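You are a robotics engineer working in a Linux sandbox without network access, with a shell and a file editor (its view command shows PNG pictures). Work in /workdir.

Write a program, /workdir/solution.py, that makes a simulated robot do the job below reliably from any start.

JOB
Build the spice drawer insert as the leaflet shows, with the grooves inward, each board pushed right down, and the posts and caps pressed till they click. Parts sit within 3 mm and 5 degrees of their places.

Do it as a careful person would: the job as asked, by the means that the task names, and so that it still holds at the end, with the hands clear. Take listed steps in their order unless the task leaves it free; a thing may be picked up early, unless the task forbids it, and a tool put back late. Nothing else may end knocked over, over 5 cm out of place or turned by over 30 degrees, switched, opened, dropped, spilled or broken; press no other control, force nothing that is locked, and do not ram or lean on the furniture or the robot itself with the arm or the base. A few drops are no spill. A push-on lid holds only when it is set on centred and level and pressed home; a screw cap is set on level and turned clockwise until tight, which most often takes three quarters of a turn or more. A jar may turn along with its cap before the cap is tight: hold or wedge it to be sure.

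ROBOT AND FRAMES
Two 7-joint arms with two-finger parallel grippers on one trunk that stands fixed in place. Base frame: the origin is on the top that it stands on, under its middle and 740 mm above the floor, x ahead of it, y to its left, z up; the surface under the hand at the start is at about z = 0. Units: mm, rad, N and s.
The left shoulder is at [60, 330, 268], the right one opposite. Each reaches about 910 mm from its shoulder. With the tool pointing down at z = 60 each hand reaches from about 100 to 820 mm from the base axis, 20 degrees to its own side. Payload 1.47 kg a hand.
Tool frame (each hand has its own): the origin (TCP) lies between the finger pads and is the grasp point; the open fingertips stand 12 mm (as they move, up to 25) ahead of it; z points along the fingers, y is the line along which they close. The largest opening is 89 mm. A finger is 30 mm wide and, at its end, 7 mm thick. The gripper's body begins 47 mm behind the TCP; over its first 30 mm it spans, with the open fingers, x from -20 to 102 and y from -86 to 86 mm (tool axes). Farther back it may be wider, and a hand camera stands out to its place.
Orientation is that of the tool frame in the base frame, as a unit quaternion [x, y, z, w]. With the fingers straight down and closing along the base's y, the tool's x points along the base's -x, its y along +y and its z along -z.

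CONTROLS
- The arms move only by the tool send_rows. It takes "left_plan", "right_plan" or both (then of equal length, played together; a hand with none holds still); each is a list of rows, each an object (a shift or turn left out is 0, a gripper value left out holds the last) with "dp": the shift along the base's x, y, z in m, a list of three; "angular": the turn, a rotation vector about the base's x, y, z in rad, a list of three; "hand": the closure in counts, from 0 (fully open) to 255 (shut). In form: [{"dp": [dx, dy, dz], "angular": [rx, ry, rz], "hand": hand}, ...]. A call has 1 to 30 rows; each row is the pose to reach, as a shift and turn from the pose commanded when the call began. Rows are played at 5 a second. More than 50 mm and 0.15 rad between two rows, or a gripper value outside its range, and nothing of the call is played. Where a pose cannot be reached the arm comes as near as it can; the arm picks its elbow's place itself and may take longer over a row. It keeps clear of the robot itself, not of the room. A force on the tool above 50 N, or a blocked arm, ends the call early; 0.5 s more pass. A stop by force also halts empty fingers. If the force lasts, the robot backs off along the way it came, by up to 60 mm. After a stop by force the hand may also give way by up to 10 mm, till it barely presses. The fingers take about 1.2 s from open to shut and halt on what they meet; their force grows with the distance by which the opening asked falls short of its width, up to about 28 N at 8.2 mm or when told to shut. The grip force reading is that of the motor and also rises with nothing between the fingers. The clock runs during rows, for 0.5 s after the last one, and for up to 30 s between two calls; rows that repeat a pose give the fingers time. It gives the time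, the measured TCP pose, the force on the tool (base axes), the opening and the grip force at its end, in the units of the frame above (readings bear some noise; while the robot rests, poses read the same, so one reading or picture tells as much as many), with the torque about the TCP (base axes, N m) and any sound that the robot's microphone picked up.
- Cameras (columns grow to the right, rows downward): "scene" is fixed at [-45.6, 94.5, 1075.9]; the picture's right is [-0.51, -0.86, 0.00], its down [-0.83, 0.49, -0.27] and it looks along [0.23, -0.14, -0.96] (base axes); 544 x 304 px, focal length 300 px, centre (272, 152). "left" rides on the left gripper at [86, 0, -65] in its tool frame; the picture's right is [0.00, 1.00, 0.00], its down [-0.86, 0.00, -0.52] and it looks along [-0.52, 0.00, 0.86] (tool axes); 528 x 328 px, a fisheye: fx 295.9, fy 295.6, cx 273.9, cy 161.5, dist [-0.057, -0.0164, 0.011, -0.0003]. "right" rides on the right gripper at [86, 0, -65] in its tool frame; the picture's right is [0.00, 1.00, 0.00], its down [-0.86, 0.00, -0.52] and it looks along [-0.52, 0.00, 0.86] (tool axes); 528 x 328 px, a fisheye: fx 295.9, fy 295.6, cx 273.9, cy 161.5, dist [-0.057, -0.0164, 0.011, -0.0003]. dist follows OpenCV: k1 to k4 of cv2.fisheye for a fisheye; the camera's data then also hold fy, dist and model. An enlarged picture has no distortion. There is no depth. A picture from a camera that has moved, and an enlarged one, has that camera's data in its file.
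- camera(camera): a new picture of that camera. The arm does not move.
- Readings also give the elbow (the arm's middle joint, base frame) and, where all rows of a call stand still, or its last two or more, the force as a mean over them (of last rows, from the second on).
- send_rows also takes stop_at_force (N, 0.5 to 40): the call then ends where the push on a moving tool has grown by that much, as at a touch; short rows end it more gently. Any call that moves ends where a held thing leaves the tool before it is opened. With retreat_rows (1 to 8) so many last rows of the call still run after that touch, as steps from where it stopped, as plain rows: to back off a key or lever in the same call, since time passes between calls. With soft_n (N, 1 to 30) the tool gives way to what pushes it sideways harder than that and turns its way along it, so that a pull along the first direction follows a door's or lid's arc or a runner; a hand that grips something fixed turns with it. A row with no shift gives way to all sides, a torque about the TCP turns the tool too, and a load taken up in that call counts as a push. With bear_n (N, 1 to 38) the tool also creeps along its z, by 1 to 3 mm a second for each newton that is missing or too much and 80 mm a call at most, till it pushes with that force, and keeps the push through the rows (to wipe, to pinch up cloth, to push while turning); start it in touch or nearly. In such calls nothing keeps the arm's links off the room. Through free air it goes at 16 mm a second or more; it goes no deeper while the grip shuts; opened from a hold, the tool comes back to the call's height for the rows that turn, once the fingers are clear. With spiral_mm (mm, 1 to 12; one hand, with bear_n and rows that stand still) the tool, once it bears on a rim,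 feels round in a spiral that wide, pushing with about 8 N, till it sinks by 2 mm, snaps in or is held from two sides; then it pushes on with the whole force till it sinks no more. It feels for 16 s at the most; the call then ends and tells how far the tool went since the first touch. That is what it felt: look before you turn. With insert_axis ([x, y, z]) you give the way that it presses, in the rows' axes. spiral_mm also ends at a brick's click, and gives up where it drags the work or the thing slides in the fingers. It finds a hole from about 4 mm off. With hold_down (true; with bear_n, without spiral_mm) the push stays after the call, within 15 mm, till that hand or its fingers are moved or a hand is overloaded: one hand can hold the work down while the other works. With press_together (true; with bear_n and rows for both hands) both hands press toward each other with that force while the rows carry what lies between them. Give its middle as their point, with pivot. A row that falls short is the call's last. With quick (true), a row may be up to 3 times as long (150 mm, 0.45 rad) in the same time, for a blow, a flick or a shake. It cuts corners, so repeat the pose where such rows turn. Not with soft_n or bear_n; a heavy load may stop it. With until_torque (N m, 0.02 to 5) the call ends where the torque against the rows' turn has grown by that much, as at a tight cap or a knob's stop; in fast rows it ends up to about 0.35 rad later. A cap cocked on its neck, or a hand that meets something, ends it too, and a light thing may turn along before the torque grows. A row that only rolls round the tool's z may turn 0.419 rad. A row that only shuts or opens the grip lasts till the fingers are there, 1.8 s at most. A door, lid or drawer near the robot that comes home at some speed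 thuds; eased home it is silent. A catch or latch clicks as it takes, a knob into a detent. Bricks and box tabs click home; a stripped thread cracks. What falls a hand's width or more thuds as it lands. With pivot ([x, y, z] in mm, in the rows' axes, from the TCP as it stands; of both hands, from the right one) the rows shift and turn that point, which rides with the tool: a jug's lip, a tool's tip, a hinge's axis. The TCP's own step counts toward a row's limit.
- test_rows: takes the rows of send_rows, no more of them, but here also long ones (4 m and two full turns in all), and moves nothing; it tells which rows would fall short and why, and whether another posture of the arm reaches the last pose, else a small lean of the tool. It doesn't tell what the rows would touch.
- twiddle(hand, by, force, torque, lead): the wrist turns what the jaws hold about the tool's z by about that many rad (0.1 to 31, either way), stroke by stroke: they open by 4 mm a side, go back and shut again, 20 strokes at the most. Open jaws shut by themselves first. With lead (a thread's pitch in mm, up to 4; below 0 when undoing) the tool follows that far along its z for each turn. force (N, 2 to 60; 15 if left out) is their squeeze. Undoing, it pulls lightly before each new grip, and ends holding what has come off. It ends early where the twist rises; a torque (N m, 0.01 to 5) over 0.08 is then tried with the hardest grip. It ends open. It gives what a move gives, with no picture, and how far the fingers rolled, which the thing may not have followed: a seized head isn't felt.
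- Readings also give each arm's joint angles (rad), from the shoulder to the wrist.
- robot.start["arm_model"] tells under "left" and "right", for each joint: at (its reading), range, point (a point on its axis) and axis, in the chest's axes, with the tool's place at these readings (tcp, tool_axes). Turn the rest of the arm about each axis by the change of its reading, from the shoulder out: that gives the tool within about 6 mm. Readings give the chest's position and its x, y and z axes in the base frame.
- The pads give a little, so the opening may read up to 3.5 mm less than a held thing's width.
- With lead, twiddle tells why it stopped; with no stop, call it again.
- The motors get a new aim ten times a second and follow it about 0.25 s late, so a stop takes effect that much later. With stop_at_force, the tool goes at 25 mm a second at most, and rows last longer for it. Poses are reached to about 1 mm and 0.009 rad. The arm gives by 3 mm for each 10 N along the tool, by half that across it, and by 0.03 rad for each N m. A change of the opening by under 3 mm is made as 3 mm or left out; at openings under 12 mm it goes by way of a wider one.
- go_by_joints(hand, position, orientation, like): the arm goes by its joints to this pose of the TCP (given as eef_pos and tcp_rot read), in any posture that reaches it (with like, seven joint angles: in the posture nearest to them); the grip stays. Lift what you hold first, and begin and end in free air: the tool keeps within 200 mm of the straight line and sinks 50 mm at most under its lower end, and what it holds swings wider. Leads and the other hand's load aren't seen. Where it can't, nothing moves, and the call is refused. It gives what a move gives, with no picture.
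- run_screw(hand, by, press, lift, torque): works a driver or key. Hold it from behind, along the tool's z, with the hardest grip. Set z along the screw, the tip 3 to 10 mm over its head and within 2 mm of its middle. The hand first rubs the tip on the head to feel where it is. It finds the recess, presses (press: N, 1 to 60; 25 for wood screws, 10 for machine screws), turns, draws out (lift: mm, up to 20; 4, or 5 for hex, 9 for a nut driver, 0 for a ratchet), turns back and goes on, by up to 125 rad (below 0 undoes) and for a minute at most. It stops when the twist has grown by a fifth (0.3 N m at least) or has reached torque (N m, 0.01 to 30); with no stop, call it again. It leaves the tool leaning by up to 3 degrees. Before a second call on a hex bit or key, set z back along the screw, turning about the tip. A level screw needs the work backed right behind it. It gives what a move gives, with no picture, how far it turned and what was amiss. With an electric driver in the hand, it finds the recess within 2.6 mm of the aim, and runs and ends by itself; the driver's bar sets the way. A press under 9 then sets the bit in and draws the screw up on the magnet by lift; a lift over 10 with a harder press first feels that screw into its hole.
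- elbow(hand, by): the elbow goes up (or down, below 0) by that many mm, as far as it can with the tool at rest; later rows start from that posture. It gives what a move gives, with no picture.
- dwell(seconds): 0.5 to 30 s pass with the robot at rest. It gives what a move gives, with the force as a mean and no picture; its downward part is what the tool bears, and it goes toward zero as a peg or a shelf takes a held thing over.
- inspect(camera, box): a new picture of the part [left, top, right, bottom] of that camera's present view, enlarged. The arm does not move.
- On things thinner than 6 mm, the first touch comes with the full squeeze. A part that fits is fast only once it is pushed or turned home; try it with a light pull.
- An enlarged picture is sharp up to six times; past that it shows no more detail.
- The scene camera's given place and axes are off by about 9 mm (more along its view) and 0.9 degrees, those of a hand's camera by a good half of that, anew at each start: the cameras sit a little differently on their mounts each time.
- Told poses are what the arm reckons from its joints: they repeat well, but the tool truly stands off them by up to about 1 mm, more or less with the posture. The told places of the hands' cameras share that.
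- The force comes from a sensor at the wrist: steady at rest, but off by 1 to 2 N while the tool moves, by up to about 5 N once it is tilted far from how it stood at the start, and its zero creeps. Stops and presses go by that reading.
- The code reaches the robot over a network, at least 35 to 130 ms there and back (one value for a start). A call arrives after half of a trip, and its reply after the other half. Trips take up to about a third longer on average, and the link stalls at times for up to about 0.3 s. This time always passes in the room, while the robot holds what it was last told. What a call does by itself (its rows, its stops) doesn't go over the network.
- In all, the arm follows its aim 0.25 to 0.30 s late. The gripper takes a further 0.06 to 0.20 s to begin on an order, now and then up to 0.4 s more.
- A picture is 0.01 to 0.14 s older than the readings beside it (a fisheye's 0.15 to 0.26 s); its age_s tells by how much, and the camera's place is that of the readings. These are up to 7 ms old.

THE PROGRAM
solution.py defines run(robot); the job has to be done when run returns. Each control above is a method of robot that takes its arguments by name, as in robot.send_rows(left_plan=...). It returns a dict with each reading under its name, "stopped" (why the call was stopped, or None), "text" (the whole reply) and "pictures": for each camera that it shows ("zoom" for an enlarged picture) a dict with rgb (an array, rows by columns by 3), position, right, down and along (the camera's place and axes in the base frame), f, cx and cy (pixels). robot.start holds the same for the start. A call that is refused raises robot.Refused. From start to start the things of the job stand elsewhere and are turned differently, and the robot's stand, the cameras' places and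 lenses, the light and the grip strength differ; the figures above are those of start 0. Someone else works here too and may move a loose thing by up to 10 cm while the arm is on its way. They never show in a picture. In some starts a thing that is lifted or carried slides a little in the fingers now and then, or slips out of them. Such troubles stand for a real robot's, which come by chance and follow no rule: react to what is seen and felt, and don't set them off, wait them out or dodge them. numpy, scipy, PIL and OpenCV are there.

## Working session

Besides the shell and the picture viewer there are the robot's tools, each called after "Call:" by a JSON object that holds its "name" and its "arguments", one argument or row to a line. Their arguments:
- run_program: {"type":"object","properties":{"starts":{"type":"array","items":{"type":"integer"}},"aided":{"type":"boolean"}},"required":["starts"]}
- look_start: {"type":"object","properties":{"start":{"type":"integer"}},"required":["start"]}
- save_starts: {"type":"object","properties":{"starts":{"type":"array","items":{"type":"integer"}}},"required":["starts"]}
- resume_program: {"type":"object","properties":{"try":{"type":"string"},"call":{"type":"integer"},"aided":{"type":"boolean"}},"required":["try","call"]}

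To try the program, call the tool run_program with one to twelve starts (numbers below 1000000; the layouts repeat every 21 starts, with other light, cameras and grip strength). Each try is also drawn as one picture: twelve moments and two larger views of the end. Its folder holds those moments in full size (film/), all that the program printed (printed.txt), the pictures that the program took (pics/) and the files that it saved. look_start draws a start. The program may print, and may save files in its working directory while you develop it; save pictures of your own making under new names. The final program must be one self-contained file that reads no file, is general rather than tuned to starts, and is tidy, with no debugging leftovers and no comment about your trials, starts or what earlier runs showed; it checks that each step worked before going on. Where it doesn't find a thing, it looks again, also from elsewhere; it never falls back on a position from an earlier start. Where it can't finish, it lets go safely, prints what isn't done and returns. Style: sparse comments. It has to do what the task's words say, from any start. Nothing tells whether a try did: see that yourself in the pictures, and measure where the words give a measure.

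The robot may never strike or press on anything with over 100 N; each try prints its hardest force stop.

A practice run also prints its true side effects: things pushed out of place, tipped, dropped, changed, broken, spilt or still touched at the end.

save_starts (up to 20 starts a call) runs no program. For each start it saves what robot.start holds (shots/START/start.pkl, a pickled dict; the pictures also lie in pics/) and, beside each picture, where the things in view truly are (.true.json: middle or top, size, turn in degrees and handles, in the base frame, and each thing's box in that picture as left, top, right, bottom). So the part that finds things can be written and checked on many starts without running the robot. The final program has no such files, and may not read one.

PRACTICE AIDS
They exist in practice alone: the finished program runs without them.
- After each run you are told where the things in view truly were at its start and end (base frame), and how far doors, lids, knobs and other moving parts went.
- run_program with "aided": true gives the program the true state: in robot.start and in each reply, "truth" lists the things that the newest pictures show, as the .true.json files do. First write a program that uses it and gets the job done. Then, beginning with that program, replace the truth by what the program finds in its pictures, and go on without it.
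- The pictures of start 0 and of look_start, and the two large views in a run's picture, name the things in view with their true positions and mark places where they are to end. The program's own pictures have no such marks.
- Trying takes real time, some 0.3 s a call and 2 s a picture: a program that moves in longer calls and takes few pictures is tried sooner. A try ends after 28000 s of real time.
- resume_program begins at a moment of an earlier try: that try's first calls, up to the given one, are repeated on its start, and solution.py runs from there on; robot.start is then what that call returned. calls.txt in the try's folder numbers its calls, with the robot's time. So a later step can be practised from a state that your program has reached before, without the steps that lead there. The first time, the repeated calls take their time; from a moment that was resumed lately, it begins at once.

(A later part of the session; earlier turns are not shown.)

```bash
cd /workdir && ls && wc -l src/*.py && cat mk.sh lg.sh rs.sh && cat exp/devwrap.py
```

```text
__pycache__
exp
geo.py
lg.sh
mk.sh
old
pics
rs.sh
runs
shots
solution.py
src
start0
sub.py
tmp
tools_sheet.py
  200 src/a_core.py
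  257 src/b_see.py
  194 src/c_parts.py
  170 src/d_arm.py
   81 src/e_room.py
  547 src/f_job.py
 1449 total
#!/bin/bash
cd /workdir; cat src/[a-z]*.py $@ exp/devwrap.py > solution.py; python -m py_compile solution.py; wc -l solution.py
#!/bin/bash
# lg.sh run [grep -v pattern]
for d in /workdir/runs/$1*/; do echo "== $(basename $d)"; grep -E '^[0-9]+ [0-9]+s' $d/log.txt | grep -vE "${2:-XXXX}" | grep -v 'as far as the arm can: row 1$' | sed -E 's/array//g; s/ +/ /g' | cut -c1-200; done
#!/bin/bash
# rs.sh rundir callno [extra.py]: build a solution that resumes at a checkpoint
cd /workdir; echo "RESUME='$(cat runs/$1/ck_$2.txt)'" > tmp/resume.py; ./mk.sh $3 tmp/resume.py


# ---- dev wrapper
import pickle as _pk, time as _tm
np.set_printoptions(precision=2, suppress=True, linewidth=220, legacy='1.25')
class _Rec:
    def __init__(s, robot):
        s._r=robot; s.start=robot.start; s.Refused=robot.Refused; s._f=open('calls.pkl','wb'); s._n=0; s._t=0
        s._log=open('log.txt','w'); s._d=open('data.pkl','wb'); s._truth=None
        _pk.dump(('start',{},s._pack(robot.start)),s._f)
    def _pack(s,r):
        r=dict(r); r['pictures']={k:dict(p,rgb=cv2.imencode('.png',p['rgb'])[1]) for k,p in (r.get('pictures') or {}).items()}
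        return r
    def __getattr__(s,name):
        fn=getattr(s._r,name)
        def call(**kw):
            s._n+=1
            try: r=fn(**kw)
            except s.Refused as e:
                _pk.dump((name,kw,str(e)),s._f); s._f.flush(); log('refused',name,e); raise
            s._t=r.get('t',s._t); s._truth=r.get('truth') or s._truth
            if r.get('stopped') and 'as much as was asked' not in r['stopped']: log('STOP',r['stopped'])
            for l in r['text'].split('\n'):
                if name!='test_rows' and ('heard' in l or 'leant' in l or 'out of reach' in l): log('   ',l)
            _pk.dump((name,kw,s._pack(r)),s._f); s._f.flush()
            return r
        return call
def log(*a,data=None):
    print(REC._n,'%.0fs'%REC._t,*a,file=REC._log,flush=True)
    if data is not None: _pk.dump((REC._n,a[0],data,{k:(c.mount.copy(),c.table) for k,c in _CAMS.items()}),REC._d); REC._d.flush()
_CAMS={}
_init=Arm.__init__
def _arm_init(self,robot,name): _init(self,robot,name); _CAMS[name]=self.camera
Arm.__init__=_arm_init
_run=run
def run(robot):
    global REC
    REC=_Rec(robot); t=_tm.time(); c=_tm.process_time()
    try: _run(REC)
    finally: log('real %.0f s, cpu %.0f s'%(_tm.time()-t,_tm.process_time()-c))
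import base64 as _b64, zlib as _zl
_KINDS=[STANDING,LYING,CAP,*BOARDS]
def _things(l): return [(_KINDS.index(t.kind),t.pose) for t in l]
def _state(job):
    return dict(n=REC._n,base=job.base,ground=job.ground,loose=_things(job.loose),fitted=_things(job.fitted),
        arms=[dict(camera=dict(a.camera.__dict__),**{k:getattr(a,k) for k in ('offset','looks','aim','parked','pose','shoulder')}) for a in job.arms])
_step=Job.step
def _ck(self,*a):
    if not any(x.load for x in self.arms):
        open('ck_%d.txt'%REC._n,'wb').write(_b64.b64encode(_zl.compress(_pk.dumps(_state(self)))))
    log('STEP',len(self.fitted),a[0].name)
    return _step(self,*a)
Job.step=_ck
if 'RESUME' in globals():
    def _prep(self):
        s=_pk.loads(_zl.decompress(_b64.b64decode(RESUME))); REC._n=s['n']
        self.base,self.ground=s['base'],s['ground']
        self.loose=[Thing(_KINDS[k],T) for k,T in s['loose']]; self.fitted=[Thing(_KINDS[k],T) for k,T in s['fitted']]
        for a,d in zip(self.arms,s['arms']): a.camera.__dict__.update(d.pop('camera')); a.__dict__.update(d)
        _pk.dump(('skip',s['n'],None),REC._f)
    _build=Job.build
    def _b(self): _prep(self); self.ready=True; _build(self)
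    Job.build=_b
    _init2=Arm.__init__
    def _arm_init2(self,robot,name):
        robot.start.setdefault('arm_model',{k:{'point':[[0,0,0]]} for k in ('left','right')}); robot.start.setdefault('chest position',[0,0,0])
        _init2(self,robot,name)
    Arm.__init__=_arm_init2
_look=Arm.look
def _look2(arm):
    v=_look(arm); tr=REC._truth
    if arm.load and tr:
        T=v.tool@arm.load.pose; k=arm.load.kind; c=apply(T@k.body[0][0],(0,0,0))
        t=min(tr,key=lambda t:norm(np.array(t['centre'])-c)); d=np.array(t['centre'])-c
        if norm(d)<40: log('held',k.name,np.round(d@v.tool[:3,:3]).astype(int),'yaw',round(wrap(t['yaw']-yaw_of(T),90)),'tilt',t['tilt'])
    return v
Arm.look=_look2
```

```bash
cd /workdir && cat src/a_core.py src/b_see.py
```

```text
"""Builds the spice drawer insert: posts, sides, dividers and caps, in the leaflet's order."""
import collections
import contextlib
import functools
import itertools

import cv2
import numpy as np
from scipy.ndimage import gaussian_filter1d
from scipy.spatial.transform import Rotation

DOWN = np.diag([-1.0, 1.0, -1.0])
LENS = np.array([[0.0, -0.8561, -0.5168, 86.2], [1.0, 0.0, 0.0, 0.0],
                 [0.0, -0.5168, 0.8561, -64.6], [0.0, 0.0, 0.0, 1.0]])
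MOUNT_PRIOR = (0.5, 0.5, 0.5, 0.25, 0.25, 0.25)
TIP = 25.3


class Trouble(Exception):
    """A step did not go as planned."""


class Lost(Trouble):
    """A part is not where it was last seen."""


class Slipped(Lost):
    """The held part has left the fingers."""


# ---------------------------------------------------------------- geometry

def rot(axis, deg):
    return Rotation.from_euler(axis, deg, degrees=True).as_matrix()


def frame(p=(0, 0, 0), R=None):
    T = np.eye(4)
    T[:3, 3] = p
    if R is not None:
        T[:3, :3] = R
    return T


def flat(x, y, yaw=0.0, z=0.0):
    return frame((x, y, z), rot('z', yaw))


def inv(T):
    return frame(-T[:3, :3].T @ T[:3, 3], T[:3, :3].T)


def apply(T, P):
    return np.asarray(P, float) @ T[:3, :3].T + T[:3, 3]


def moved(T, dx=0.0, dy=0.0, dz=0.0):
    return frame((dx, dy, dz)) @ T


def at_height(T, z):
    return moved(T, dz=z - T[2, 3])


def twist(v):
    """Frame from a shift in mm and a rotation vector in mrad."""
    return frame(v[:3], Rotation.from_rotvec(np.asarray(v[3:6]) / 1000).as_matrix())


def gap(A, B):
    """Shift and rotation vector that take A to B."""
    return B[:3, 3] - A[:3, 3], Rotation.from_matrix(B[:3, :3] @ A[:3, :3].T).as_rotvec()


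def near(A, B, mm, deg):
    d, w = gap(A, B)
    return norm(d) <= mm and norm(w) <= np.radians(deg)


def blend(A, B, t):
    d, w = gap(A, B)
    return frame(A[:3, 3] + t * d, Rotation.from_rotvec(t * w).as_matrix() @ A[:3, :3])


def nudged(T, v):
    """T shifted by v[:3] and turned about its own origin by the rotation vector v[3:]."""
    return frame(T[:3, 3] + v[:3], Rotation.from_rotvec(v[3:]).as_matrix() @ T[:3, :3])


def fill(path, step, turn):
    """Poses along a path, after its first one, at most a step and a turn apart."""
    poses = []
    for A, B in zip(path, path[1:]):
        d, w = gap(A, B)
        n = int(np.ceil(max(norm(d) / step, norm(w) / turn) - 1e-6))
        poses += [blend(A, B, k / n) for k in range(1, n + 1)]
    return poses


def thinned(path, n):
    return [path[k] for k in np.unique(np.linspace(0, len(path) - 1, n).round().astype(int))]


def norm(v):
    return np.linalg.norm(v, axis=-1)


def wrap(deg, period=360.0):
    return (deg + period / 2) % period - period / 2


def yaw_of(T):
    return np.degrees(np.arctan2(T[1, 0], T[0, 0]))


def wrist(yaw, lean=0.0):
    """Tool axes; a positive lean raises the camera's side."""
    return rot('z', yaw) @ rot('y', lean) @ DOWN


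def wrist_angles(T):
    """Yaw and lean of a tool whose jaws close level."""
    yaw = np.degrees(np.arctan2(-T[0, 1], T[1, 1]))
    z = rot('z', -yaw) @ T[:3, 2]
    return yaw, np.degrees(np.arctan2(-z[0], -z[2]))


def eye_pose(eye, yaw, lean):
    R = wrist(yaw, lean)
    return frame(np.asarray(eye, float) - R @ LENS[:3, 3], R)


def view_pose(point, dist, yaw, lean, above=6.0):
    """Tool pose from which the point shows a little above the picture's middle."""
    R = wrist(yaw, lean)
    a = np.radians(above)
    return frame(np.asarray(point, float) - R @ apply(LENS, (0, -dist * np.sin(a), dist * np.cos(a))), R)


def within(T, P, a, b):
    q = apply(inv(T), P)
    return (np.abs(q[..., 0]) < a) & (np.abs(q[..., 1]) < b)


def box(lo, hi):
    lo, hi = np.array(lo, float), np.array(hi, float)
    return frame((lo + hi) / 2), np.abs(hi - lo) / 2


def posed(T, boxes):
    return [(T @ B, half) for B, half in boxes]


def skin(boxes, step):
    """Points on the faces of the boxes."""
    points = []
    for T, half in boxes:
        P = np.stack(np.meshgrid(*(np.linspace(-h, h, int(2 * h / step) + 2) for h in half)), -1).reshape(-1, 3)
        points.append(apply(T, P[(np.abs(P) > half - 1e-6).any(1)]))
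    return np.concatenate(points)


def hidden(eye, P, boxes, grow=0.0):
    """Which points lie behind one of the boxes as seen from the eye."""
    out = np.zeros(P.shape[:-1], bool)
    for T, half in boxes:
        o = (eye - T[:3, 3]) @ T[:3, :3]
        d = (P - eye) @ T[:3, :3]
        d = np.where(np.abs(d) < 1e-9, 1e-9, d)
        a, b = (-half - grow - o) / d, (half + grow - o) / d
        near, far = np.minimum(a, b).max(-1), np.maximum(a, b).min(-1)
        out |= (near < far) & (far > 0) & (near < 1)
    return out


def tip_reach(width):
    return float(np.interp(width, [0, 25, 47, 68, 89], [24.6, TIP, 23.6, 19.2, 12.3]))


def finger_boxes(width):
    tip, y, boxes = tip_reach(width), width / 2, []
    for s in (1, -1):
        boxes += [box((-16.5, s * y, tip - 42), (16.5, s * (y + 7), tip)),
                  box((-8, s * y, tip - 42), (8, s * (y + 13), tip - 11)),
                  box((-17, s * y, tip - 62), (17, s * (y + 19), tip - 36)),
                  box((-17, s * y, tip - 95), (17, s * min(y + 53, 87), tip - 58))]
    return boxes


@functools.lru_cache
def hand_points(width):
    """Points on the fingers, the gripper, its camera and the wrist."""
    body = [box((-30, -56, -62), (30, 56, -35)), box((-41, -56, -152), (41, 56, -60)), box((-60, -25, -118), (-30, 25, -73)),
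            box((38, -30, -125), (116, 30, -62)), box((60, -30, -62), (104, 30, -44))]
    return np.r_[skin(finger_boxes(width), 7), skin(body, 10), skin([box((-46, -46, -292), (46, 46, -150))], 16)]


RING = np.array([rot('z', a) @ ((76, 0, -247) + rot('y', b) @ (52, 0, 0)) for a in range(0, 360, 8) for b in range(0, 360, 20)])


# ---------------------------------------------------------------- pictures

class Camera:
    """What is learnt about a hand camera: how it sits on its mount and how it shows the table's colour."""

    def __init__(self):
        self.mount = np.zeros(6)
        self.table = None


class View:
    """A hand camera's picture, with the tool pose that it was taken from."""

    def __init__(self, pic, camera, width):
        self.rgb = np.asarray(pic['rgb'], np.float32)
        u, _, v = np.linalg.svd(np.array([pic['right'], pic['down'], pic['along']], float).T)
        self.told = frame(pic['position'], u @ v)
        self.tool = self.told @ inv(LENS)
        self.dist = pic.get('dist') if pic.get('model') == 'fisheye' else None
        self.f = np.array([pic['f'], pic.get('fy') or pic['f']], float)
        self.c = np.array([pic['cx'], pic['cy']], float) - (0.0 if self.dist is None else 0.45)
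        self.size = np.array(self.rgb.shape[1::-1])
        self.blockers = posed(self.tool, finger_boxes(width))
        self.camera, self.maps = camera, {}
        if camera.table is None:
            camera.table = self.table_colour()

    @property
    def cam(self):
        return self.told @ twist(self.camera.mount)

    @property
    def eye(self):
        return self.cam[:3, 3]

    def px(self, P, cam=None):
        cam = self.cam if cam is None else cam
        q = (np.asarray(P, float) - cam[:3, 3]) @ cam[:3, :3]
        if self.dist is None:
            return self.c + self.f * q[..., :2] / np.maximum(q[..., 2:], 1e-3)
        r = np.maximum(np.hypot(q[..., 0], q[..., 1]), 1e-9)
        a = np.minimum(np.arctan2(r, q[..., 2]), 1.5)
        k, a2 = self.dist, a * a
        a = a * (1 + a2 * (k[0] + a2 * (k[1] + a2 * (k[2] + a2 * k[3]))))
        return self.c + self.f * q[..., :2] * (a / r)[..., None]

    def inside(self, uv, margin=1.0):
        ok = ((uv >= margin) & (uv <= self.size - 1 - margin)).all(-1)
        return ok if self.dist is None else ok & (norm(uv - self.c) < 285 - margin)

    def shows(self, P, margin=1.0, grow=2.0):
        P = np.asarray(P, float)
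        return self.inside(self.px(P), margin) & ~hidden(self.eye, P, self.blockers, grow)

    def sample(self, image, uv):
        shape = uv.shape[:-1]
        uv = uv.reshape(-1, 2).astype(np.float32)
        n = len(uv)
        uv = np.concatenate([uv, np.zeros((1024 - n % 1024, 2), np.float32)]).reshape(-1, 1024, 2)
        out = cv2.remap(image, uv, None, cv2.INTER_LINEAR, borderMode=cv2.BORDER_REPLICATE)
        return out.reshape((-1,) + image.shape[2:])[:n].reshape(shape + image.shape[2:])

    def mean(self, kind, P):
        """The mean of a map over those of the points that show."""
        P = np.asarray(P, float).reshape(-1, 3)
        P = P[self.shows(P)]
        return float(self.sample(self[kind], self.px(P)).mean()) if len(P) else np.nan

    def table_colour(self):
        P = grid((0, 600, -700, 380), 8.0, 0.0)
        c = np.log(self.sample(cv2.blur(self.rgb, (3, 3)), self.px(P))[self.shows(P)] + 2)
        c = c[c[:, 1] > np.percentile(c[:, 1], 25)]
        red = c[:, 0] - c[:, 1]
        return np.exp(np.median(c[np.abs(red - np.percentile(red, 15)) < 0.06], 0)).astype(np.float32)

    def __getitem__(self, kind):
        """A map of the picture, with the colours taken relative to the table's."""
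        if not self.maps:
            rel = (self.rgb + 2) / self.camera.table
            r, g, b = np.log(cv2.GaussianBlur(rel, (0, 0), 0.7 if self.dist is not None else 1.5)).transpose(2, 0, 1)
            wood, grey = ramp(r - b, 0.14, 0.32), ramp((r + b) / 2 - g, 0.05, 0.14)
            table = (1 - wood) * (1 - grey)
            level = np.median(g[table > 0.8]) if (table > 0.8).mean() > 0.05 else 0.0
            dark, redness = ramp(level - g, 0.35, 0.7), r - g - 0.2 * (g - level)
            r, g, b = (rel / np.exp(level)).transpose(2, 0, 1)
            self.maps = dict(wood=wood, table=table, metal=grey * (1 - wood) * (1 - dark), black=grey * (1 - wood) * dark,
                             bright=0.55 * r + 0.35 * g + 0.1 * b, timber=r - 0.75 * b, steel=3 * (b - 0.85 * g),
                             shade=-(r + g + b) / 3, pale=wood * (1 - dark), redness=redness)
        return np.ascontiguousarray(self.maps[kind], np.float32)


def ramp(x, lo, hi):
    return np.clip((x - lo) / (hi - lo), 0, 1)


def grid(area, res, z):
    x, y = np.meshgrid(np.arange(area[0], area[1], res), np.arange(area[2], area[3], res))
    return np.stack([x, y, np.full_like(x, z)], -1)


def around(T, r):
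    return T[0, 3] - r, T[0, 3] + r, T[1, 3] - r, T[1, 3] + r


def rect(a, b, x=0.0, y=0.0):
    return np.array([(x - a, y - b), (x + a, y - b), (x + a, y + b), (x - a, y + b)], float)


def disc(r, n=24):
    a = np.arange(n) * 2 * np.pi / n
    return r * np.c_[np.cos(a), np.sin(a)]


def stencil(polygons, yaw, res, half):
    size = 2 * half + 1
    fine = np.zeros((4 * size, 4 * size), np.uint8)
    for p in polygons:
        uv = 4 * (p @ rot('z', yaw)[:2, :2].T / res + half) + 1.5
        cv2.fillPoly(fine, [np.round(16 * uv).astype(np.int32)], 255, shift=4)
    return cv2.resize(fine, (size, size), interpolation=cv2.INTER_AREA).astype(np.float32) / 255


def match(image, seen, P, cores, rims, yaws, apart, count=1):
    """Places on a level grid where the image is high within all cores and low in all rims, as (score, pose)."""
    res = P[0, 1, 0] - P[0, 0, 0]
    half = int(max(norm(p).max() for p in cores + rims) / res) + 1
    seen = seen.astype(np.float32)
    best, turn = np.full(seen.shape, -1.0), np.zeros(seen.shape)

    def mean(kernel, unseen):
        weight = cv2.filter2D(seen, -1, kernel / kernel.sum(), borderType=cv2.BORDER_CONSTANT)
        total = cv2.filter2D(image * seen, -1, kernel / kernel.sum(), borderType=cv2.BORDER_CONSTANT)
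        return np.where(weight > 0.5, total / np.maximum(weight, 0.5), unseen)

    for yaw in yaws:
        outside = 1 - stencil(cores, yaw, res, half)
        score = (np.min([mean(stencil([p], yaw, res, half), -9) for p in cores], 0)
                 - np.max([mean(stencil([p], yaw, res, half) * outside, 9) for p in rims], 0))
        turn, best = np.where(score > best, yaw, turn), np.maximum(score, best)
    found = []
    for _ in range(count):
        k = np.unravel_index(best.argmax(), best.shape)
        if best[k] > 0:
            found.append((float(best[k]), flat(P[k][0], P[k][1], turn[k], P[k][2])))
        best[norm(P[..., :2] - P[k][:2]) < apart] = -1
    return found


def scan(view, kind, area, res, z, *args):
    P = grid(area, res, z)
    return match(view.sample(view[kind], view.px(P)), view.shows(P), P, *args)


class Outline:
    """Points on a thing's edges, with the edge's direction and the side on which the picture is higher."""

    def __init__(self, kind):
        self.kind = kind
        self.P, self.along, self.high = np.zeros((3, 0, 3))

    def line(self, a, b, high, step, trim=0.0):
        a, b = np.array(a, float), np.array(b, float)
        length = norm(b - a)
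        n = max(1, round((length - 2 * trim) / step))
        t = trim + (np.arange(n) + 0.5) * (length - 2 * trim) / n
        along = np.tile((b - a) / length, (n, 1))
        self.P = np.r_[self.P, a + t[:, None] * along]
        self.along, self.high = np.r_[self.along, along], np.r_[self.high, np.tile(high, (n, 1))]
        return self

    def loop(self, polygon, z, step, sign=1, trim=0.0, skip=()):
        """The edges of a level, anticlockwise polygon; the picture is higher inside it if the sign is positive."""
        for k, (a, b) in enumerate(zip(polygon, np.roll(polygon, -1, 0))):
            if k not in skip:
                self.line((*a, z), (*b, z), sign * np.array([a[1] - b[1], b[0] - a[0], 0]) / norm(b - a), step, trim)
        return self


def silhouette(kind, corners, eye):
    """The outline of a convex body as seen from the eye; the picture is higher inside it."""
    middle = corners.mean(0)
    axes = np.linalg.svd((middle - eye)[None])[2]
    q = (corners - eye) @ axes.T
    rim = corners[cv2.convexHull((q[:, 1:] / q[:, :1]).astype(np.float32), returnPoints=False)[:, 0]]
    outline = Outline(kind)
    for a, b in zip(rim, np.roll(rim, -1, 0)):
        n = np.cross(b - a, a - eye)
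        outline.line(a, b, n * np.sign(n @ (middle - a)) / norm(n), 1.5)
    return outline


def find_edges(view, outline, T, reach, blockers=()):
    """Looks for each edge point within reach (mm) of its expected place.

    Gives the points tried, which of them were found, where in the picture, the normals there and pixels per mm.
    """
    P = apply(T, outline.P)
    uv = view.px(P)
    tried = np.flatnonzero(view.shows(P, 4, 1.0) & ~hidden(view.eye, P, blockers, 0.8))
    P, uv = P[tried], uv[tried]
    t = view.px(P + 0.1 * outline.along[tried] @ T[:3, :3].T) - uv
    t /= norm(t)[:, None] + 1e-9
    n = np.c_[-t[:, 1], t[:, 0]]
    scale = ((view.px(P + 0.1 * outline.high[tried] @ T[:3, :3].T) - uv) * n).sum(1) / 0.1
    n, scale = n * np.sign(scale)[:, None], np.abs(scale)
    radius = np.clip(reach * scale, 1.5, 45)
    s = np.arange(-radius.max(initial=2) - 4, radius.max(initial=2) + 4, 0.5)
    xy = uv[:, None, None] + s[:, None, None] * n[:, None, None] + np.arange(-2.0, 3)[:, None] * t[:, None, None]
    slope = 2 * gaussian_filter1d(view.sample(view[outline.kind], xy).mean(2), 2 if view.dist is not None else 3, 1, order=1)
    near = np.abs(s) <= radius[:, None]
    peak = (slope >= np.roll(slope, 1, 1)) & (slope >= np.roll(slope, -1, 1)) & near
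    k = (peak * np.sqrt(np.maximum(slope, 0)) * (1 - 0.5 * (s / radius[:, None]) ** 2)).argmax(1).clip(1, len(s) - 2)
    i = np.arange(len(k))
    a, b, c = slope[i, k - 1], slope[i, k], slope[i, k + 1]
    at = uv + n * (s[k] + 0.25 * np.clip((a - c) / np.minimum(a - 2 * b + c, -1e-9), -1, 1))[:, None]
    return tried, peak[i, k] & (b > 0.012) & view.inside(at, 2), at, n, scale


def fit(views, outline, T, free, reaches, blockers=(), camera=None):
    """Moves a thing (and the mount of a camera, if given) until its edges meet those in the pictures.

    The free motions are indices into its own shift and turn. Gives the pose and the share of edge points that agree.
    """
    free, share = list(free), 0.0
    for reach in reaches:
        seen = [(view, *find_edges(view, outline, T, reach, blockers)) for view in views]
        if sum(ok.sum() for _, _, ok, *_ in seen) < 8:
            return T, 0.0

        def placed(x):
            v = np.zeros(6)
            v[free] = x[:len(free)]
            return T @ twist(v)

        def misses(x):
            out, Q = [], apply(placed(x), outline.P)
            for view, tried, ok, at, n, scale in seen:
                cam = view.told @ twist(x[-6:]) if camera else view.cam
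                miss = ((view.px(Q[tried[ok]], cam) - at[ok]) * n[ok]).sum(1)
                out.append(miss / np.maximum(0.25 * reach * scale[ok], 0.4))
            return np.concatenate(out)

        x = np.r_[np.zeros(len(free)), camera.mount if camera else []]
        prior = np.r_[np.where(np.array(free) < 3, 0.5 / reach, 0.007), MOUNT_PRIOR if camera else []] ** 2
        miss = misses(x)
        J = np.stack([(misses(x + step) - miss) / 0.01 for step in 0.01 * np.eye(len(x))], 1)
        for k in range(8):
            Jw = J / (1 + (miss / max(1, 4 - k)) ** 2)[:, None]
            x = x - np.linalg.solve(Jw.T @ J + np.diag(prior), Jw.T @ miss + prior * x)
            miss = misses(x)
        T = placed(x)
        if camera:
            camera.mount = x[-6:]
        share = (np.abs(miss) < 2).sum() / sum(len(tried) for _, tried, *_ in seen)
    return T, share
```

```bash
cd /workdir && cat src/c_parts.py
```

```text
# ---------------------------------------------------------------- the parts

LEVEL = (0, 1, 5)
SOCKETS = np.array([(135, 95), (-135, 95), (-135, -95), (135, -95)], float)
BASE_TOP = 12.0
BASE_BODY = [box((-150, -110, -BASE_TOP), (150, 110, 0))]

BASE_EDGES = Outline('bright').loop(rect(150, 110), 0, 5, trim=2).loop(rect(128, 88), 0.3, 5, -1, trim=2)
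for corner in SOCKETS:
    BASE_EDGES.loop(rect(6.4, 6.4, *corner), 0, 2.2, -1, trim=2)

Grasp = collections.namedtuple('Grasp', 'cost pose width opening')


def spot_base(view):
    found = scan(view, 'pale', (-60, 700, -560, 200), 5.0, BASE_TOP, [rect(150, 110)], [rect(168, 128)], range(0, 180, 3), 100)
    return found[0][1] if found and found[0][0] > 0.45 else None


def pinch(point, yaw, lean):
    """The tool pose that has the middle of the pads at the point."""
    R = wrist(yaw, lean)
    return frame(point - 12 * R[:, 2], R)


def low_pinch(x, yaw, lean, tip=TIP):
    """The tool pose that takes a low thing at x with the pads' ends, just clear of what it lies on."""
    R = wrist(yaw, lean)
    T = frame((x, 0, 0) - R @ (-9 * np.clip(lean / 30, -1, 1), 0, tip - 7), R)
    return moved(T, dz=1.5 - apply(T, (-16 * np.sign(lean), 0, tip))[2])


class Thing:
    def __init__(self, kind, pose):
        self.kind, self.pose, self.doubt = kind, pose, 0


class Board:
    """A kind of board. Its frame lies in the middle of the top edge, with x along it and y out of the grooved face."""
    hands = dict(left=4, right=0)

    def __init__(self, name, length, thick, height, holds, grooves=(), slots=()):
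        self.name, self.length, self.width, self.height, self.grooves = name, length, thick, height, grooves
        a, b = length / 2, thick / 2
        self.body = [box((-a, -b, -height), (a, b, 0))]
        self.turns = [flat(0, 0, yaw) for yaw in ((0,) if grooves else (0, 180))]
        self.grasps = [Grasp(cost + abs(lean) / 5, flat(0, 0, yaw) @ pinch((-x, 0, -10), 0, lean), thick, thick + 16)
                       for cost, x in holds for lean in (0, 15, -15, 30) for yaw in ((0, 180) if grooves else (0,))]
        self.map = 'bright' if grooves else 'timber'
        self.plain = Outline(self.map).loop(rect(a, b), 0, 4, trim=1, skip=(1, 3)).loop(rect(a, b), 0, 0.5, trim=1, skip=(0, 2))
        self.edges = Outline(self.map)
        ends = [-a] + [x + s * 4.2 for x in slots for s in (-1, 1)] + [a]
        for x0, x1 in zip(ends[::2], ends[1::2]):
            top = rect((x1 - x0) / 2, b, (x0 + x1) / 2)
            self.edges.loop(top, 0, 0.6, trim=1, skip=(0, 2)).loop(top, 0, 2.5, trim=1, skip=(1, 2, 3) if grooves else (1, 3))
        if grooves:
            ends = [-a] + [x + s * 4.2 for x in grooves for s in (-1, 1)] + [a]
            for x0, x1 in zip(ends[::2], ends[1::2]):
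                self.edges.line((x0, b, 0), (x1, b, 0), (0, -1, 0), 2.5, 1)
            for x in grooves:
                self.edges.loop(rect(4.2, 1.5, x, b - 1.5), 0, 0.4, -1, trim=0.7, skip=(2,))

    def spot(self, view, area, yaws, count):
        a, b = self.length / 2, self.width / 2
        cores = [rect(a / 3, b, x) for x in (-a / 1.5, 0, a / 1.5)]
        rims = [rect(a, 1.5, 0, s * (b + 3)) for s in (1, -1)]
        rims += [rect(4, b, s * (a + x), 0) for s in (1, -1) for x in (5, 18)]
        line = grid((-a, a, 0, 1), 4.0, 0.0)
        return [(score, self, T) for score, T in scan(view, self.map, area, 2.0, self.height, cores, rims, yaws, 20, count)
                if score > (0.2 if self.grooves else 0.09) and view.mean('wood', apply(T, line)) > 0.3
                and (view.mean('redness', apply(T, line)) < 0.37) == bool(self.grooves)]

    def measure(self, view, T):
        """The pose of the upright board, turned so that its grooves fit, or None."""
        T, _ = fit([view], self.plain if self.grooves else self.edges, T, LEVEL, (4, 2, 1.2))
        if self.grooves:
            notches = 0.0
            for x, s in itertools.product(self.grooves, (1, -1)):
                notch = grid((x - 1.5, x + 1.6, s * 2.7 - 0.5, s * 2.7 + 0.6), 0.5, 0.0)
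                before, at, after = (view.mean('bright', apply(T, notch + (dx, 0, 0))) for dx in (-9, 0, 9))
                notches += s * np.nan_to_num(before + after - 2 * at)
            if abs(notches) < 0.5:
                return None
            T = T @ flat(0, 0, 0 if notches > 0 else 180)
        T, share = fit([view], self.edges, T, LEVEL, (2.5, 1.5, 1))
        return T if share > 0.6 else None


LONG_SIDE = Board('long side', 256, 8, 55, ((0, 0), (2, 25), (2, -40)), grooves=(-67.5, 0, 67.5))
SHORT_SIDE = Board('short side', 176, 8, 55, ((0, 12), (2, 35), (3, -20)), grooves=(-31.7, 31.7))
LONG_DIVIDER = Board('long divider', 266, 5, 50, ((0, 0), (2, 25)), slots=(-67.5, 0, 67.5))
SHORT_DIVIDER = Board('short divider', 186, 5, 50, ((0, 0),))
BOARDS = LONG_SIDE, SHORT_SIDE, LONG_DIVIDER, SHORT_DIVIDER


def spot_boards(view, area, base):
    """The upright boards within the area, other than those on the base."""
    P = grid(area, 2.0, 52.0)
    image = view.sample(view['timber'], view.px(P))
    image = cv2.morphologyEx(cv2.GaussianBlur(image, (0, 0), 0.7), cv2.MORPH_TOPHAT, np.ones((6, 6)))
    weight = cv2.erode(view.shows(P).astype(np.uint8), np.ones((7, 7))) * view.sample(view['wood'], view.px(P))
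    weight *= ~within(base, P, 165, 125)
    slope = (cv2.Scharr(image, -1, 1, 0) + 1j * cv2.Scharr(image, -1, 0, 1)) * weight
    yaw = np.degrees(np.angle((slope ** 2).sum())) / 2 + 90
    found = []
    for _, kind, T in sorted((c for kind in BOARDS for c in kind.spot(view, area, yaw + np.arange(-2, 3), 6)), key=lambda c: -c[0]):
        offsets = [apply(inv(other.pose), T[:3, 3]) for other in found]
        if not within(base, T[:3, 3], 155, 115) and not any(abs(x) < 170 and abs(y) < 22 for x, y, _ in offsets):
            T = kind.measure(view, T)
            if T is not None:
                found.append(Thing(kind, T))
    return found


class Small:
    """A post or a cap in one of its attitudes. Its frame lies under its middle, on what it rests on."""
    hands = dict(left=3, right=0)

    def spot(self, view, area, floor=0.0, count=6, res=2.0, yaws=None):
        found = scan(view, self.map, area, res, floor + self.top, self.cores, self.rims, yaws or self.yaws, self.apart, count)
        return [(score, at_height(T, floor)) for score, T in found if score > self.least]

    def corners(self, T, grow):
        return apply(T, skin([(B, half + grow) for B, half in self.body], 100))


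class Standing(Small):
    """A post on its tenon."""
    name, map, width, top, apart, least = 'post', 'metal', 22, 67, 25, 0.45
    body = [box((-11, -11, 11), (11, 11, 67)), box((-6, -6, 0), (6, 6, 11)), box((-4, -4, 67), (4, 4, 75))]
    cores = [rect(4, 4)] + [rect(2.5, 2.5, x, y) for x in (8, -8) for y in (8, -8)]
    rims = [rect(2, 13, x, 0) for x in (16, -16)] + [rect(13, 2, 0, y) for y in (16, -16)]
    yaws = range(0, 90, 10)
    turns = [flat(0, 0, yaw) for yaw in range(0, 360, 90)]
    grasps = [Grasp(abs(lean) / 12, pinch((0, 0, 50), 0, lean), 22, 38) for lean in (0, 15, -15, 30, -30, 45)]
    edges = Outline('steel')
    for x, y in rect(7.85, 7.85):
        edges.loop(rect(2.9, 2.9, x, y), 67, 0.5, trim=1)

    def measure(self, view, T):
        T, _ = fit([view], self.edges, T, LEVEL, (2.5, 1.5, 1), posed(T, self.body[2:]))
        Q, share = fit([view], self.edges, T, (0, 1, 2, 5), (1, 1), posed(T, self.body[2:]))
        return None if share < 0.6 else Q if near(T, Q, 4, 3) else T


class Lying(Small):
    """A post on its side, with x toward its stud."""
    name, map, width, top, apart, least = 'post', 'metal', 22, 20, 30, 0.6
    body = [box((-26, -11, 0), (29, 11, 22)), box((-37, -6, 5), (37, 6, 17))]
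    cores = [rect(14, 10, x) for x in (-14, 14)]
    rims = [rect(30, 3, 0, y) for y in (22, -22)] + [rect(3, 14, x, 0) for x in (47, -47)]
    yaws = range(0, 180, 10)
    turns, hands = [np.eye(4)], dict(left=0.5, right=0)
    upright = frame((11, 0, 37), rot('y', -90))
    grasps = [Grasp(cost + extra, low_pinch(12, yaw, lean), 22, opening) for extra, opening in ((0, 42), (2, 32))
              for cost, yaw, lean in ((0, 180, -30), (1, 180, -22), (3, 180, -14), (1, 0, 52), (2, 0, 60), (2, 0, 45))]
    grasps += [Grasp(abs(lean) / 12 + extra, low_pinch(0, yaw, lean), 22, opening) for extra, opening in ((1, 42), (3, 32))
               for yaw, lean in ((0, 0), (180, 0), (0, 25), (180, 25), (180, 50), (0, -15), (0, -30))]
    grasps += [Grasp(6 + abs(lean) / 12, low_pinch(0, yaw, lean, tip_reach(75)), 75, 87)
               for yaw in (90, -90) for lean in (0, 15, -15, 30, -30, 45)]
    edges = Outline('steel').loop(rect(5.5, 5.6, -31.5), 16.8, 0.5, trim=1, skip=(1,))
    for y in (7.85, -7.85):
        edges.loop(rect(27.4, 2.9, 1.5, y), 22, 0.5, trim=1, skip=(0, 2))
        edges.line((-25, np.sign(y) * 10.75, 22), (28, np.sign(y) * 10.75, 22), (0, -np.sign(y), 0), 2.5)

    def spot(self, view, *args):
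        tenon = grid((-36, -29.9, -5, 5.1), 1.0, 14.0)
        return [(score, max((T, T @ flat(0, 0, 180)), key=lambda Q: np.nan_to_num(view.mean('steel', apply(Q, tenon)))))
                for score, T in super().spot(view, *args)]

    def measure(self, view, T):
        rails = [box((-24.5, -9, 0), (27.5, 9, 20))]
        fits = [fit([view], self.edges, Q, LEVEL, (4, 2.5, 1.5, 0.8, 0.6), posed(Q, rails)) for Q in (T, T @ flat(0, 0, 180))]
        (_, worse), (T, share) = sorted(fits, key=lambda f: f[1])
        return T if share > max(0.6, worse + 0.08) else None


class Cap(Small):
    name, map, width, top, apart, least = 'cap', 'black', 27, 11, 25, 0.5
    body = [box((-13, -13, 0), (13, 13, 15))]
    cores, rims, yaws = [disc(11)], [disc(22)], (0,)
    turns = [flat(0, 0, yaw) for yaw in range(0, 360, 15)]
    grasps = [Grasp(abs(lean) / 12 + extra, low_pinch(0, 0, lean), 27, opening)
              for extra, opening in ((0, 43), (2, 35)) for lean in (0, 15, -15, 30, -30, 45)]
    shape = np.concatenate([np.c_[disc(r, 48), np.full(48, z)] for r, z in ((13.5, 0), (13.5, 11), (10.5, 15))])

    def measure(self, view, T):
        T, share = fit([view], silhouette('shade', self.shape, apply(inv(T), view.eye)), T, (0, 1), (4, 2.5, 1.5, 0.8))
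        return T if share > 0.6 else None


STANDING, LYING, CAP = Standing(), Lying(), Cap()
```

```bash
cd /workdir && cat src/d_arm.py src/e_room.py
```

```text
# ---------------------------------------------------------------- arms

class Arm:
    """One arm: keeps track of the commanded pose and turns paths into rows."""

    def __init__(self, robot, name):
        self.robot, self.name = robot, name
        self.side = 1 if name == 'left' else -1
        self.shoulder = np.add(robot.start['chest position'], robot.start['arm_model'][name]['point'][0])
        self.camera = Camera()
        self.offset, self.looks = np.zeros(6), 0
        self.tare = np.zeros(3)
        self.load, self.parked = None, False
        self.read(robot.start)
        self.aim = self.pose

    def read(self, reply):
        key = self.name + '_'
        self.reading = frame(reply[key + 'eef_pos'], Rotation.from_quat(reply[key + 'tcp_rot']).as_matrix())
        self.pose = nudged(self.reading, self.offset)
        self.force = np.array(reply[key + 'ft_force'], float) - self.tare
        self.torque = np.array(reply[key + 'wrist_torque'], float)
        self.width = float(reply[key + 'grip_width'])
        self.joints = np.array(reply[key + 'joint angles'], float)
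        self.elbow = np.array(reply[key + 'elbow'], float)
        self.text = reply['text']
        self.resting = False

    def rows(self, poses, hand=None):
        rows = []
        for T in poses:
            d, w = gap(self.aim, T)
            rows.append({'dp': (d / 1000).tolist(), 'angular': w.tolist()})
            if hand is not None:
                rows[-1]['hand'] = round(float(np.clip((88.7 - hand) / 0.3495, 0, 255)))
        return {self.name + '_plan': rows}

    def send(self, poses, hand=None, **options):
        """Plays one call; returns whether it ended at a touch that was asked for."""
        try:
            reply = self.robot.send_rows(**self.rows(poses, hand), **options)
        except self.robot.Refused as why:
            raise Trouble(f'a move was refused: {why}') from None
        self.read(reply)
        stop = reply['stopped'] or ''
        short = 'out of reach' in self.text
        self.aim = self.pose if stop or short or 'bear_n' in options else poses[-1]
        if 'left the tool' in stop:
            if self.load:
                self.load = None
                raise Slipped('the part slipped out of the fingers')
            return self.follow(poses[-1:], 14, hand=hand)
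        if short:
            raise Trouble(f'the {self.name} arm fell short')
        if stop and 'as much as was asked' not in stop and not options.get('spiral_mm'):
            raise Trouble(stop)
        return bool(stop)

    def follow(self, path, step=36.0, turn=0.14, hand=None, **options):
        """Moves along straight lines through the poses; True where a touch ended it."""
        poses = fill([self.aim] + list(path), step, turn) or [self.aim]
        for chunk in np.array_split(np.arange(len(poses)), -(-len(poses) // 22)):
            if self.send([poses[k] for k in chunk], hand, **options):
                return True
        d, w = gap(self.aim, self.pose)
        if norm(self.force) < 3:
            self.aim = blend(self.aim, self.pose, 1.0 if norm(d) > 2.5 or norm(w) > 0.02 else 0.25)
        return False

    def reaches(self, path, hand=None):
        """True if the arm can follow the path, False if it cannot take its last pose at all, else None."""
        try:
            text = self.robot.test_rows(**self.rows(path, hand))['text']
        except self.robot.Refused:
            return None
        return True if 'every row is in reach' in text else False if 'no clear posture' in text else None

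    def points(self, T, opening):
        """Points on the hand and on the ring where the forearm may end, which lies on the shoulder's side."""
        inward = np.cross(np.cross((0, 0, 1), apply(T, (0, 0, -247)) - self.shoulder), T[:3, 2]) @ T[:3, :3]
        return apply(T, np.r_[hand_points(round(opening)), RING[RING[:, :2] @ inward[:2] > -10 * norm(inward)]])

    def open_to(self, width):
        self.send([self.aim], hand=width)

    def shut(self):
        self.send([self.aim], hand=-1)

    def jump(self, T, like):
        """Goes by the joints to a pose in free air, in the posture nearest to the given one."""
        try:
            reply = self.robot.go_by_joints(hand=self.name, position=T[:3, 3].tolist(), like=list(like),
                                            orientation=Rotation.from_matrix(T[:3, :3]).as_quat().tolist())
        except self.robot.Refused:
            return False
        self.read(reply)
        self.aim = self.pose
        return not reply['stopped']

    def rest(self):
        if not self.resting:
            self.read(self.robot.dwell(seconds=0.5))
            self.resting = True

    def look(self):
        """A picture at rest; it also ties the arm's readings to the frame in which the cameras are told."""
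        self.rest()
        view = View(self.robot.camera(camera=self.name)['pictures'][self.name], self.camera, self.width)
        self.looks += 1
        change = (np.concatenate(gap(self.reading, view.tool)) - self.offset) / min(self.looks, 6)
        self.offset = self.offset + change
        self.pose, self.aim = view.tool, nudged(self.aim, change)
        return view

    def zoom(self, view, P, margin=8):
        """An enlarged picture of the part of the view that holds the points, or None."""
        uv = view.px(P)
        uv = uv[view.inside(uv, -margin)]
        if not len(uv):
            return None
        half = min(max(np.ptp(uv, axis=0).max() / 2 + margin, 36), 160)
        mid = np.clip((uv.min(0) + uv.max(0)) / 2, half, view.size - 1 - half)
        reply = self.robot.inspect(camera=self.name, box=[int(v) for v in (*(mid - half), *(mid + half))])
        return View(reply['pictures']['zoom'], self.camera, self.width)

    def bearing(self, T):
        """How far the wrist is turned from where the camera faces the shoulder, which is the end of its range."""
        x, y = T[:2, 3] - self.shoulder[:2]
        return (wrist_angles(T)[0] - np.degrees(np.arctan2(y, x))) % 360

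    def swing(self, A, B, delay=0.0):
        """Poses from A to B that keep off the arm's column and turn the wrist the way that its range allows.

        The delay is the share of the way, at each end, on which the tool doesn't turn.
        """
        (yaw0, lean0), (yaw1, lean1) = wrist_angles(A), wrist_angles(B)
        (x0, y0), (x1, y1) = A[:2, 3] - self.shoulder[:2], B[:2, 3] - self.shoulder[:2]
        turn = self.bearing(B) - self.bearing(A) + wrap(np.degrees(np.arctan2(y1, x1) - np.arctan2(y0, x0)))
        n = int(max(max(abs(turn), abs(lean1 - lean0)) / 7 / (1 - 2 * delay), norm(B[:3, 3] - A[:3, 3]) / 30)) + 1
        poses = []
        for t in np.arange(1, n) / n:
            s = np.clip((t - delay) / (1 - 2 * delay), 0, 1)
            T = frame(blend(A, B, t)[:3, 3], wrist(yaw0 + s * turn, lean0 + s * (lean1 - lean0)))
            poses.append(self.outward(T, min(250, self.radius(A) + 10 * n * t, self.radius(B) + 10 * n * (1 - t))))
        return [A] + poses + [B]

    def radius(self, T):
        """How far the nearer of fingertips and wrist is from the column."""
        return norm(apply(T, ((0, 0, TIP), (0, 0, -247)))[:, :2] - self.shoulder[:2]).min()

    def outward(self, T, radius):
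        out = apply(T, (0, 0, -100))[:2] - self.shoulder[:2]
        return moved(T, *(out / norm(out) * max(0, radius - self.radius(T))))

    def strain(self, T):
        """A cost for how awkward the pose is; infinite where it is plainly out of reach."""
        out = apply(T, (0, 0, -247)) - self.shoulder
        twisted = abs(self.bearing(T) - 180)
        if norm(out) > 725 or norm(out[:2]) < 130 or twisted > 168:
            return np.inf
        return 0.5 * (twisted / 90) ** 3 + max(0, norm(out) - 620) / 25 + max(0, 260 - norm(out[:2])) / 40

    def wound(self):
        return bool((np.abs(self.joints[:5:2]) > (2.4, 1.75, 1.75)).any())

    def lift_elbow(self):
        if self.elbow[2] < 400:
            self.read(self.robot.elbow(hand=self.name, by=300))


# ---------------------------------------------------------------- room to move

ROOM = (-320, 960, -1000, 800)
TABLE = (-70, 650, -770, 405)
POLE, WALL, TALL = (-15, 0), -790.0, 900.0
MARGINS = (2, 6, 12)


def floor_map(views, kind, P):
    """The highest value that any of the views shows at each point, and which points show at all."""
    values = np.array([np.where(view.shows(P, 3), view.sample(view[kind], view.px(P)), -1) for view in views]).max(0)
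    return np.maximum(values, 0).astype(np.float32), values >= 0


def spot_leaflet(views, base):
    """The frame in the middle of the foot of the leaflet's stand, with x pointing behind it, or None."""
    T = None
    for res, yaws in ((6.0, np.arange(-60, 61, 4)), (3.0, np.arange(-3, 3.5, 0.75))):
        P = grid((0, 800, -800, 440) if T is None else around(T, 260), res, 2.0)
        table, seen = floor_map(views, 'table', P)
        seen &= ~within(base, P, 156, 116) & (np.abs(P[..., 0] - 300) < 350)
        cores = [rect(res, 70, res, y) for y in (-140, 0, 140)] + [rect(25, 200, 25)]
        rims = [rect(1.5 * res, 210, -1.5 * res)] + [rect(20, res, 20, s * (210 + res)) for s in (1, -1)]
        found = match(1 - table, seen, P, cores, rims, yaws + (0 if T is None else yaw_of(T)), 50)
        if not found:
            return T
        T = found[0][1]
    return T


def ground_heights(arms, views=(), base=None):
    """Heights of the wall, the robot's feet and, as far as the views show them, the racks and the leaflet's stand."""
    P = grid(ROOM, 2.0, 0.0)
    heights = np.zeros(P.shape[:2], np.float32)
    if views:
        Q = grid(TABLE, 4.0, 5.0) + (1, 1, 0)
        racks = (floor_map(views, 'table', Q)[0] < 0.5) & (floor_map(views, 'wood', Q)[0] > 0.5) & ~within(base, Q, 156, 116)
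        racks = cv2.morphologyEx(racks.repeat(2, 0).repeat(2, 1).astype(np.uint8), cv2.MORPH_OPEN, np.ones((3, 3)))
        heights[(TABLE[2] - ROOM[2]) // 2:, (TABLE[0] - ROOM[0]) // 2:][:racks.shape[0], :racks.shape[1]] = 20 * racks
        leaflet = spot_leaflet(views, base)
        if leaflet is not None:
            under = within(leaflet @ frame((97, 0, 0)), P, 99, 214)
            heights[under] = np.clip(12 + 1.75 * apply(inv(leaflet), P[under])[:, 0], 10, 268)
    for arm in arms:
        heights[norm(P[..., :2] - arm.shoulder[:2]) < 63] = 180
    heights[norm(P[..., :2] - POLE) < 52] = 90
    heights[(norm(P[..., :2] - POLE) < 24) | (P[..., 1] < WALL)] = TALL
    return heights


class Relief:
    """The heights of all that stands on the table, widened by each of the margins."""

    def __init__(self, ground, boxes):
        tops = np.zeros_like(ground)
        for P in sorted((skin([b], 1000) for b in boxes), key=lambda P: P[:, 2].max()):
            hull = cv2.convexHull(np.round(8 * (P[:, :2] - ROOM[::2])).astype(np.int32))
            cv2.fillConvexPoly(tops, hull, P[:, 2].max(), shift=4)
        heights = np.maximum(ground, tops)
        self.maps = {m: cv2.dilate(heights, cv2.getStructuringElement(cv2.MORPH_ELLIPSE, (m + 1, m + 1))) for m in MARGINS}

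    def depth(self, P, margin):
        """How far the points would have to rise to be clear."""
        heights = self.maps[margin]
        k = np.clip(np.round((P[:, :2] - ROOM[::2]) / 2).astype(int), 0, np.array(heights.shape[::-1]) - 1)
        return float((heights[k[:, 1], k[:, 0]] - P[:, 2]).max())

    def crowding(self, P):
        """A cost for how tight the place of the points is; infinite where they don't fit."""
        return next((cost for margin, cost in zip(MARGINS[::-1], (0, 0.5, 3)) if self.depth(P, margin) < -0.5), np.inf)

    def over(self, poses, points):
        """The poses, raised so that the points of each pass over all that lies between, or None."""
        depths = np.array([[self.depth(P, margin) for margin in (12, 2)] for P in points])
        depths[:2] *= depths[:2] < (np.inf, 300)
        z = [T[2, 3] for T in poses] + np.maximum(np.where(depths[:, 0] < 300, *depths.T) + 15, 0)
        z = np.maximum(z, np.maximum(np.r_[z[1:], 0], np.r_[0, z[:-1]]) - 10)
        z = np.minimum(np.maximum.accumulate(z), np.maximum.accumulate(z[::-1])[::-1])
        return [at_height(T, height) for T, height in zip(poses, z)] + poses[-1:] if z.max() < 480 else None
```

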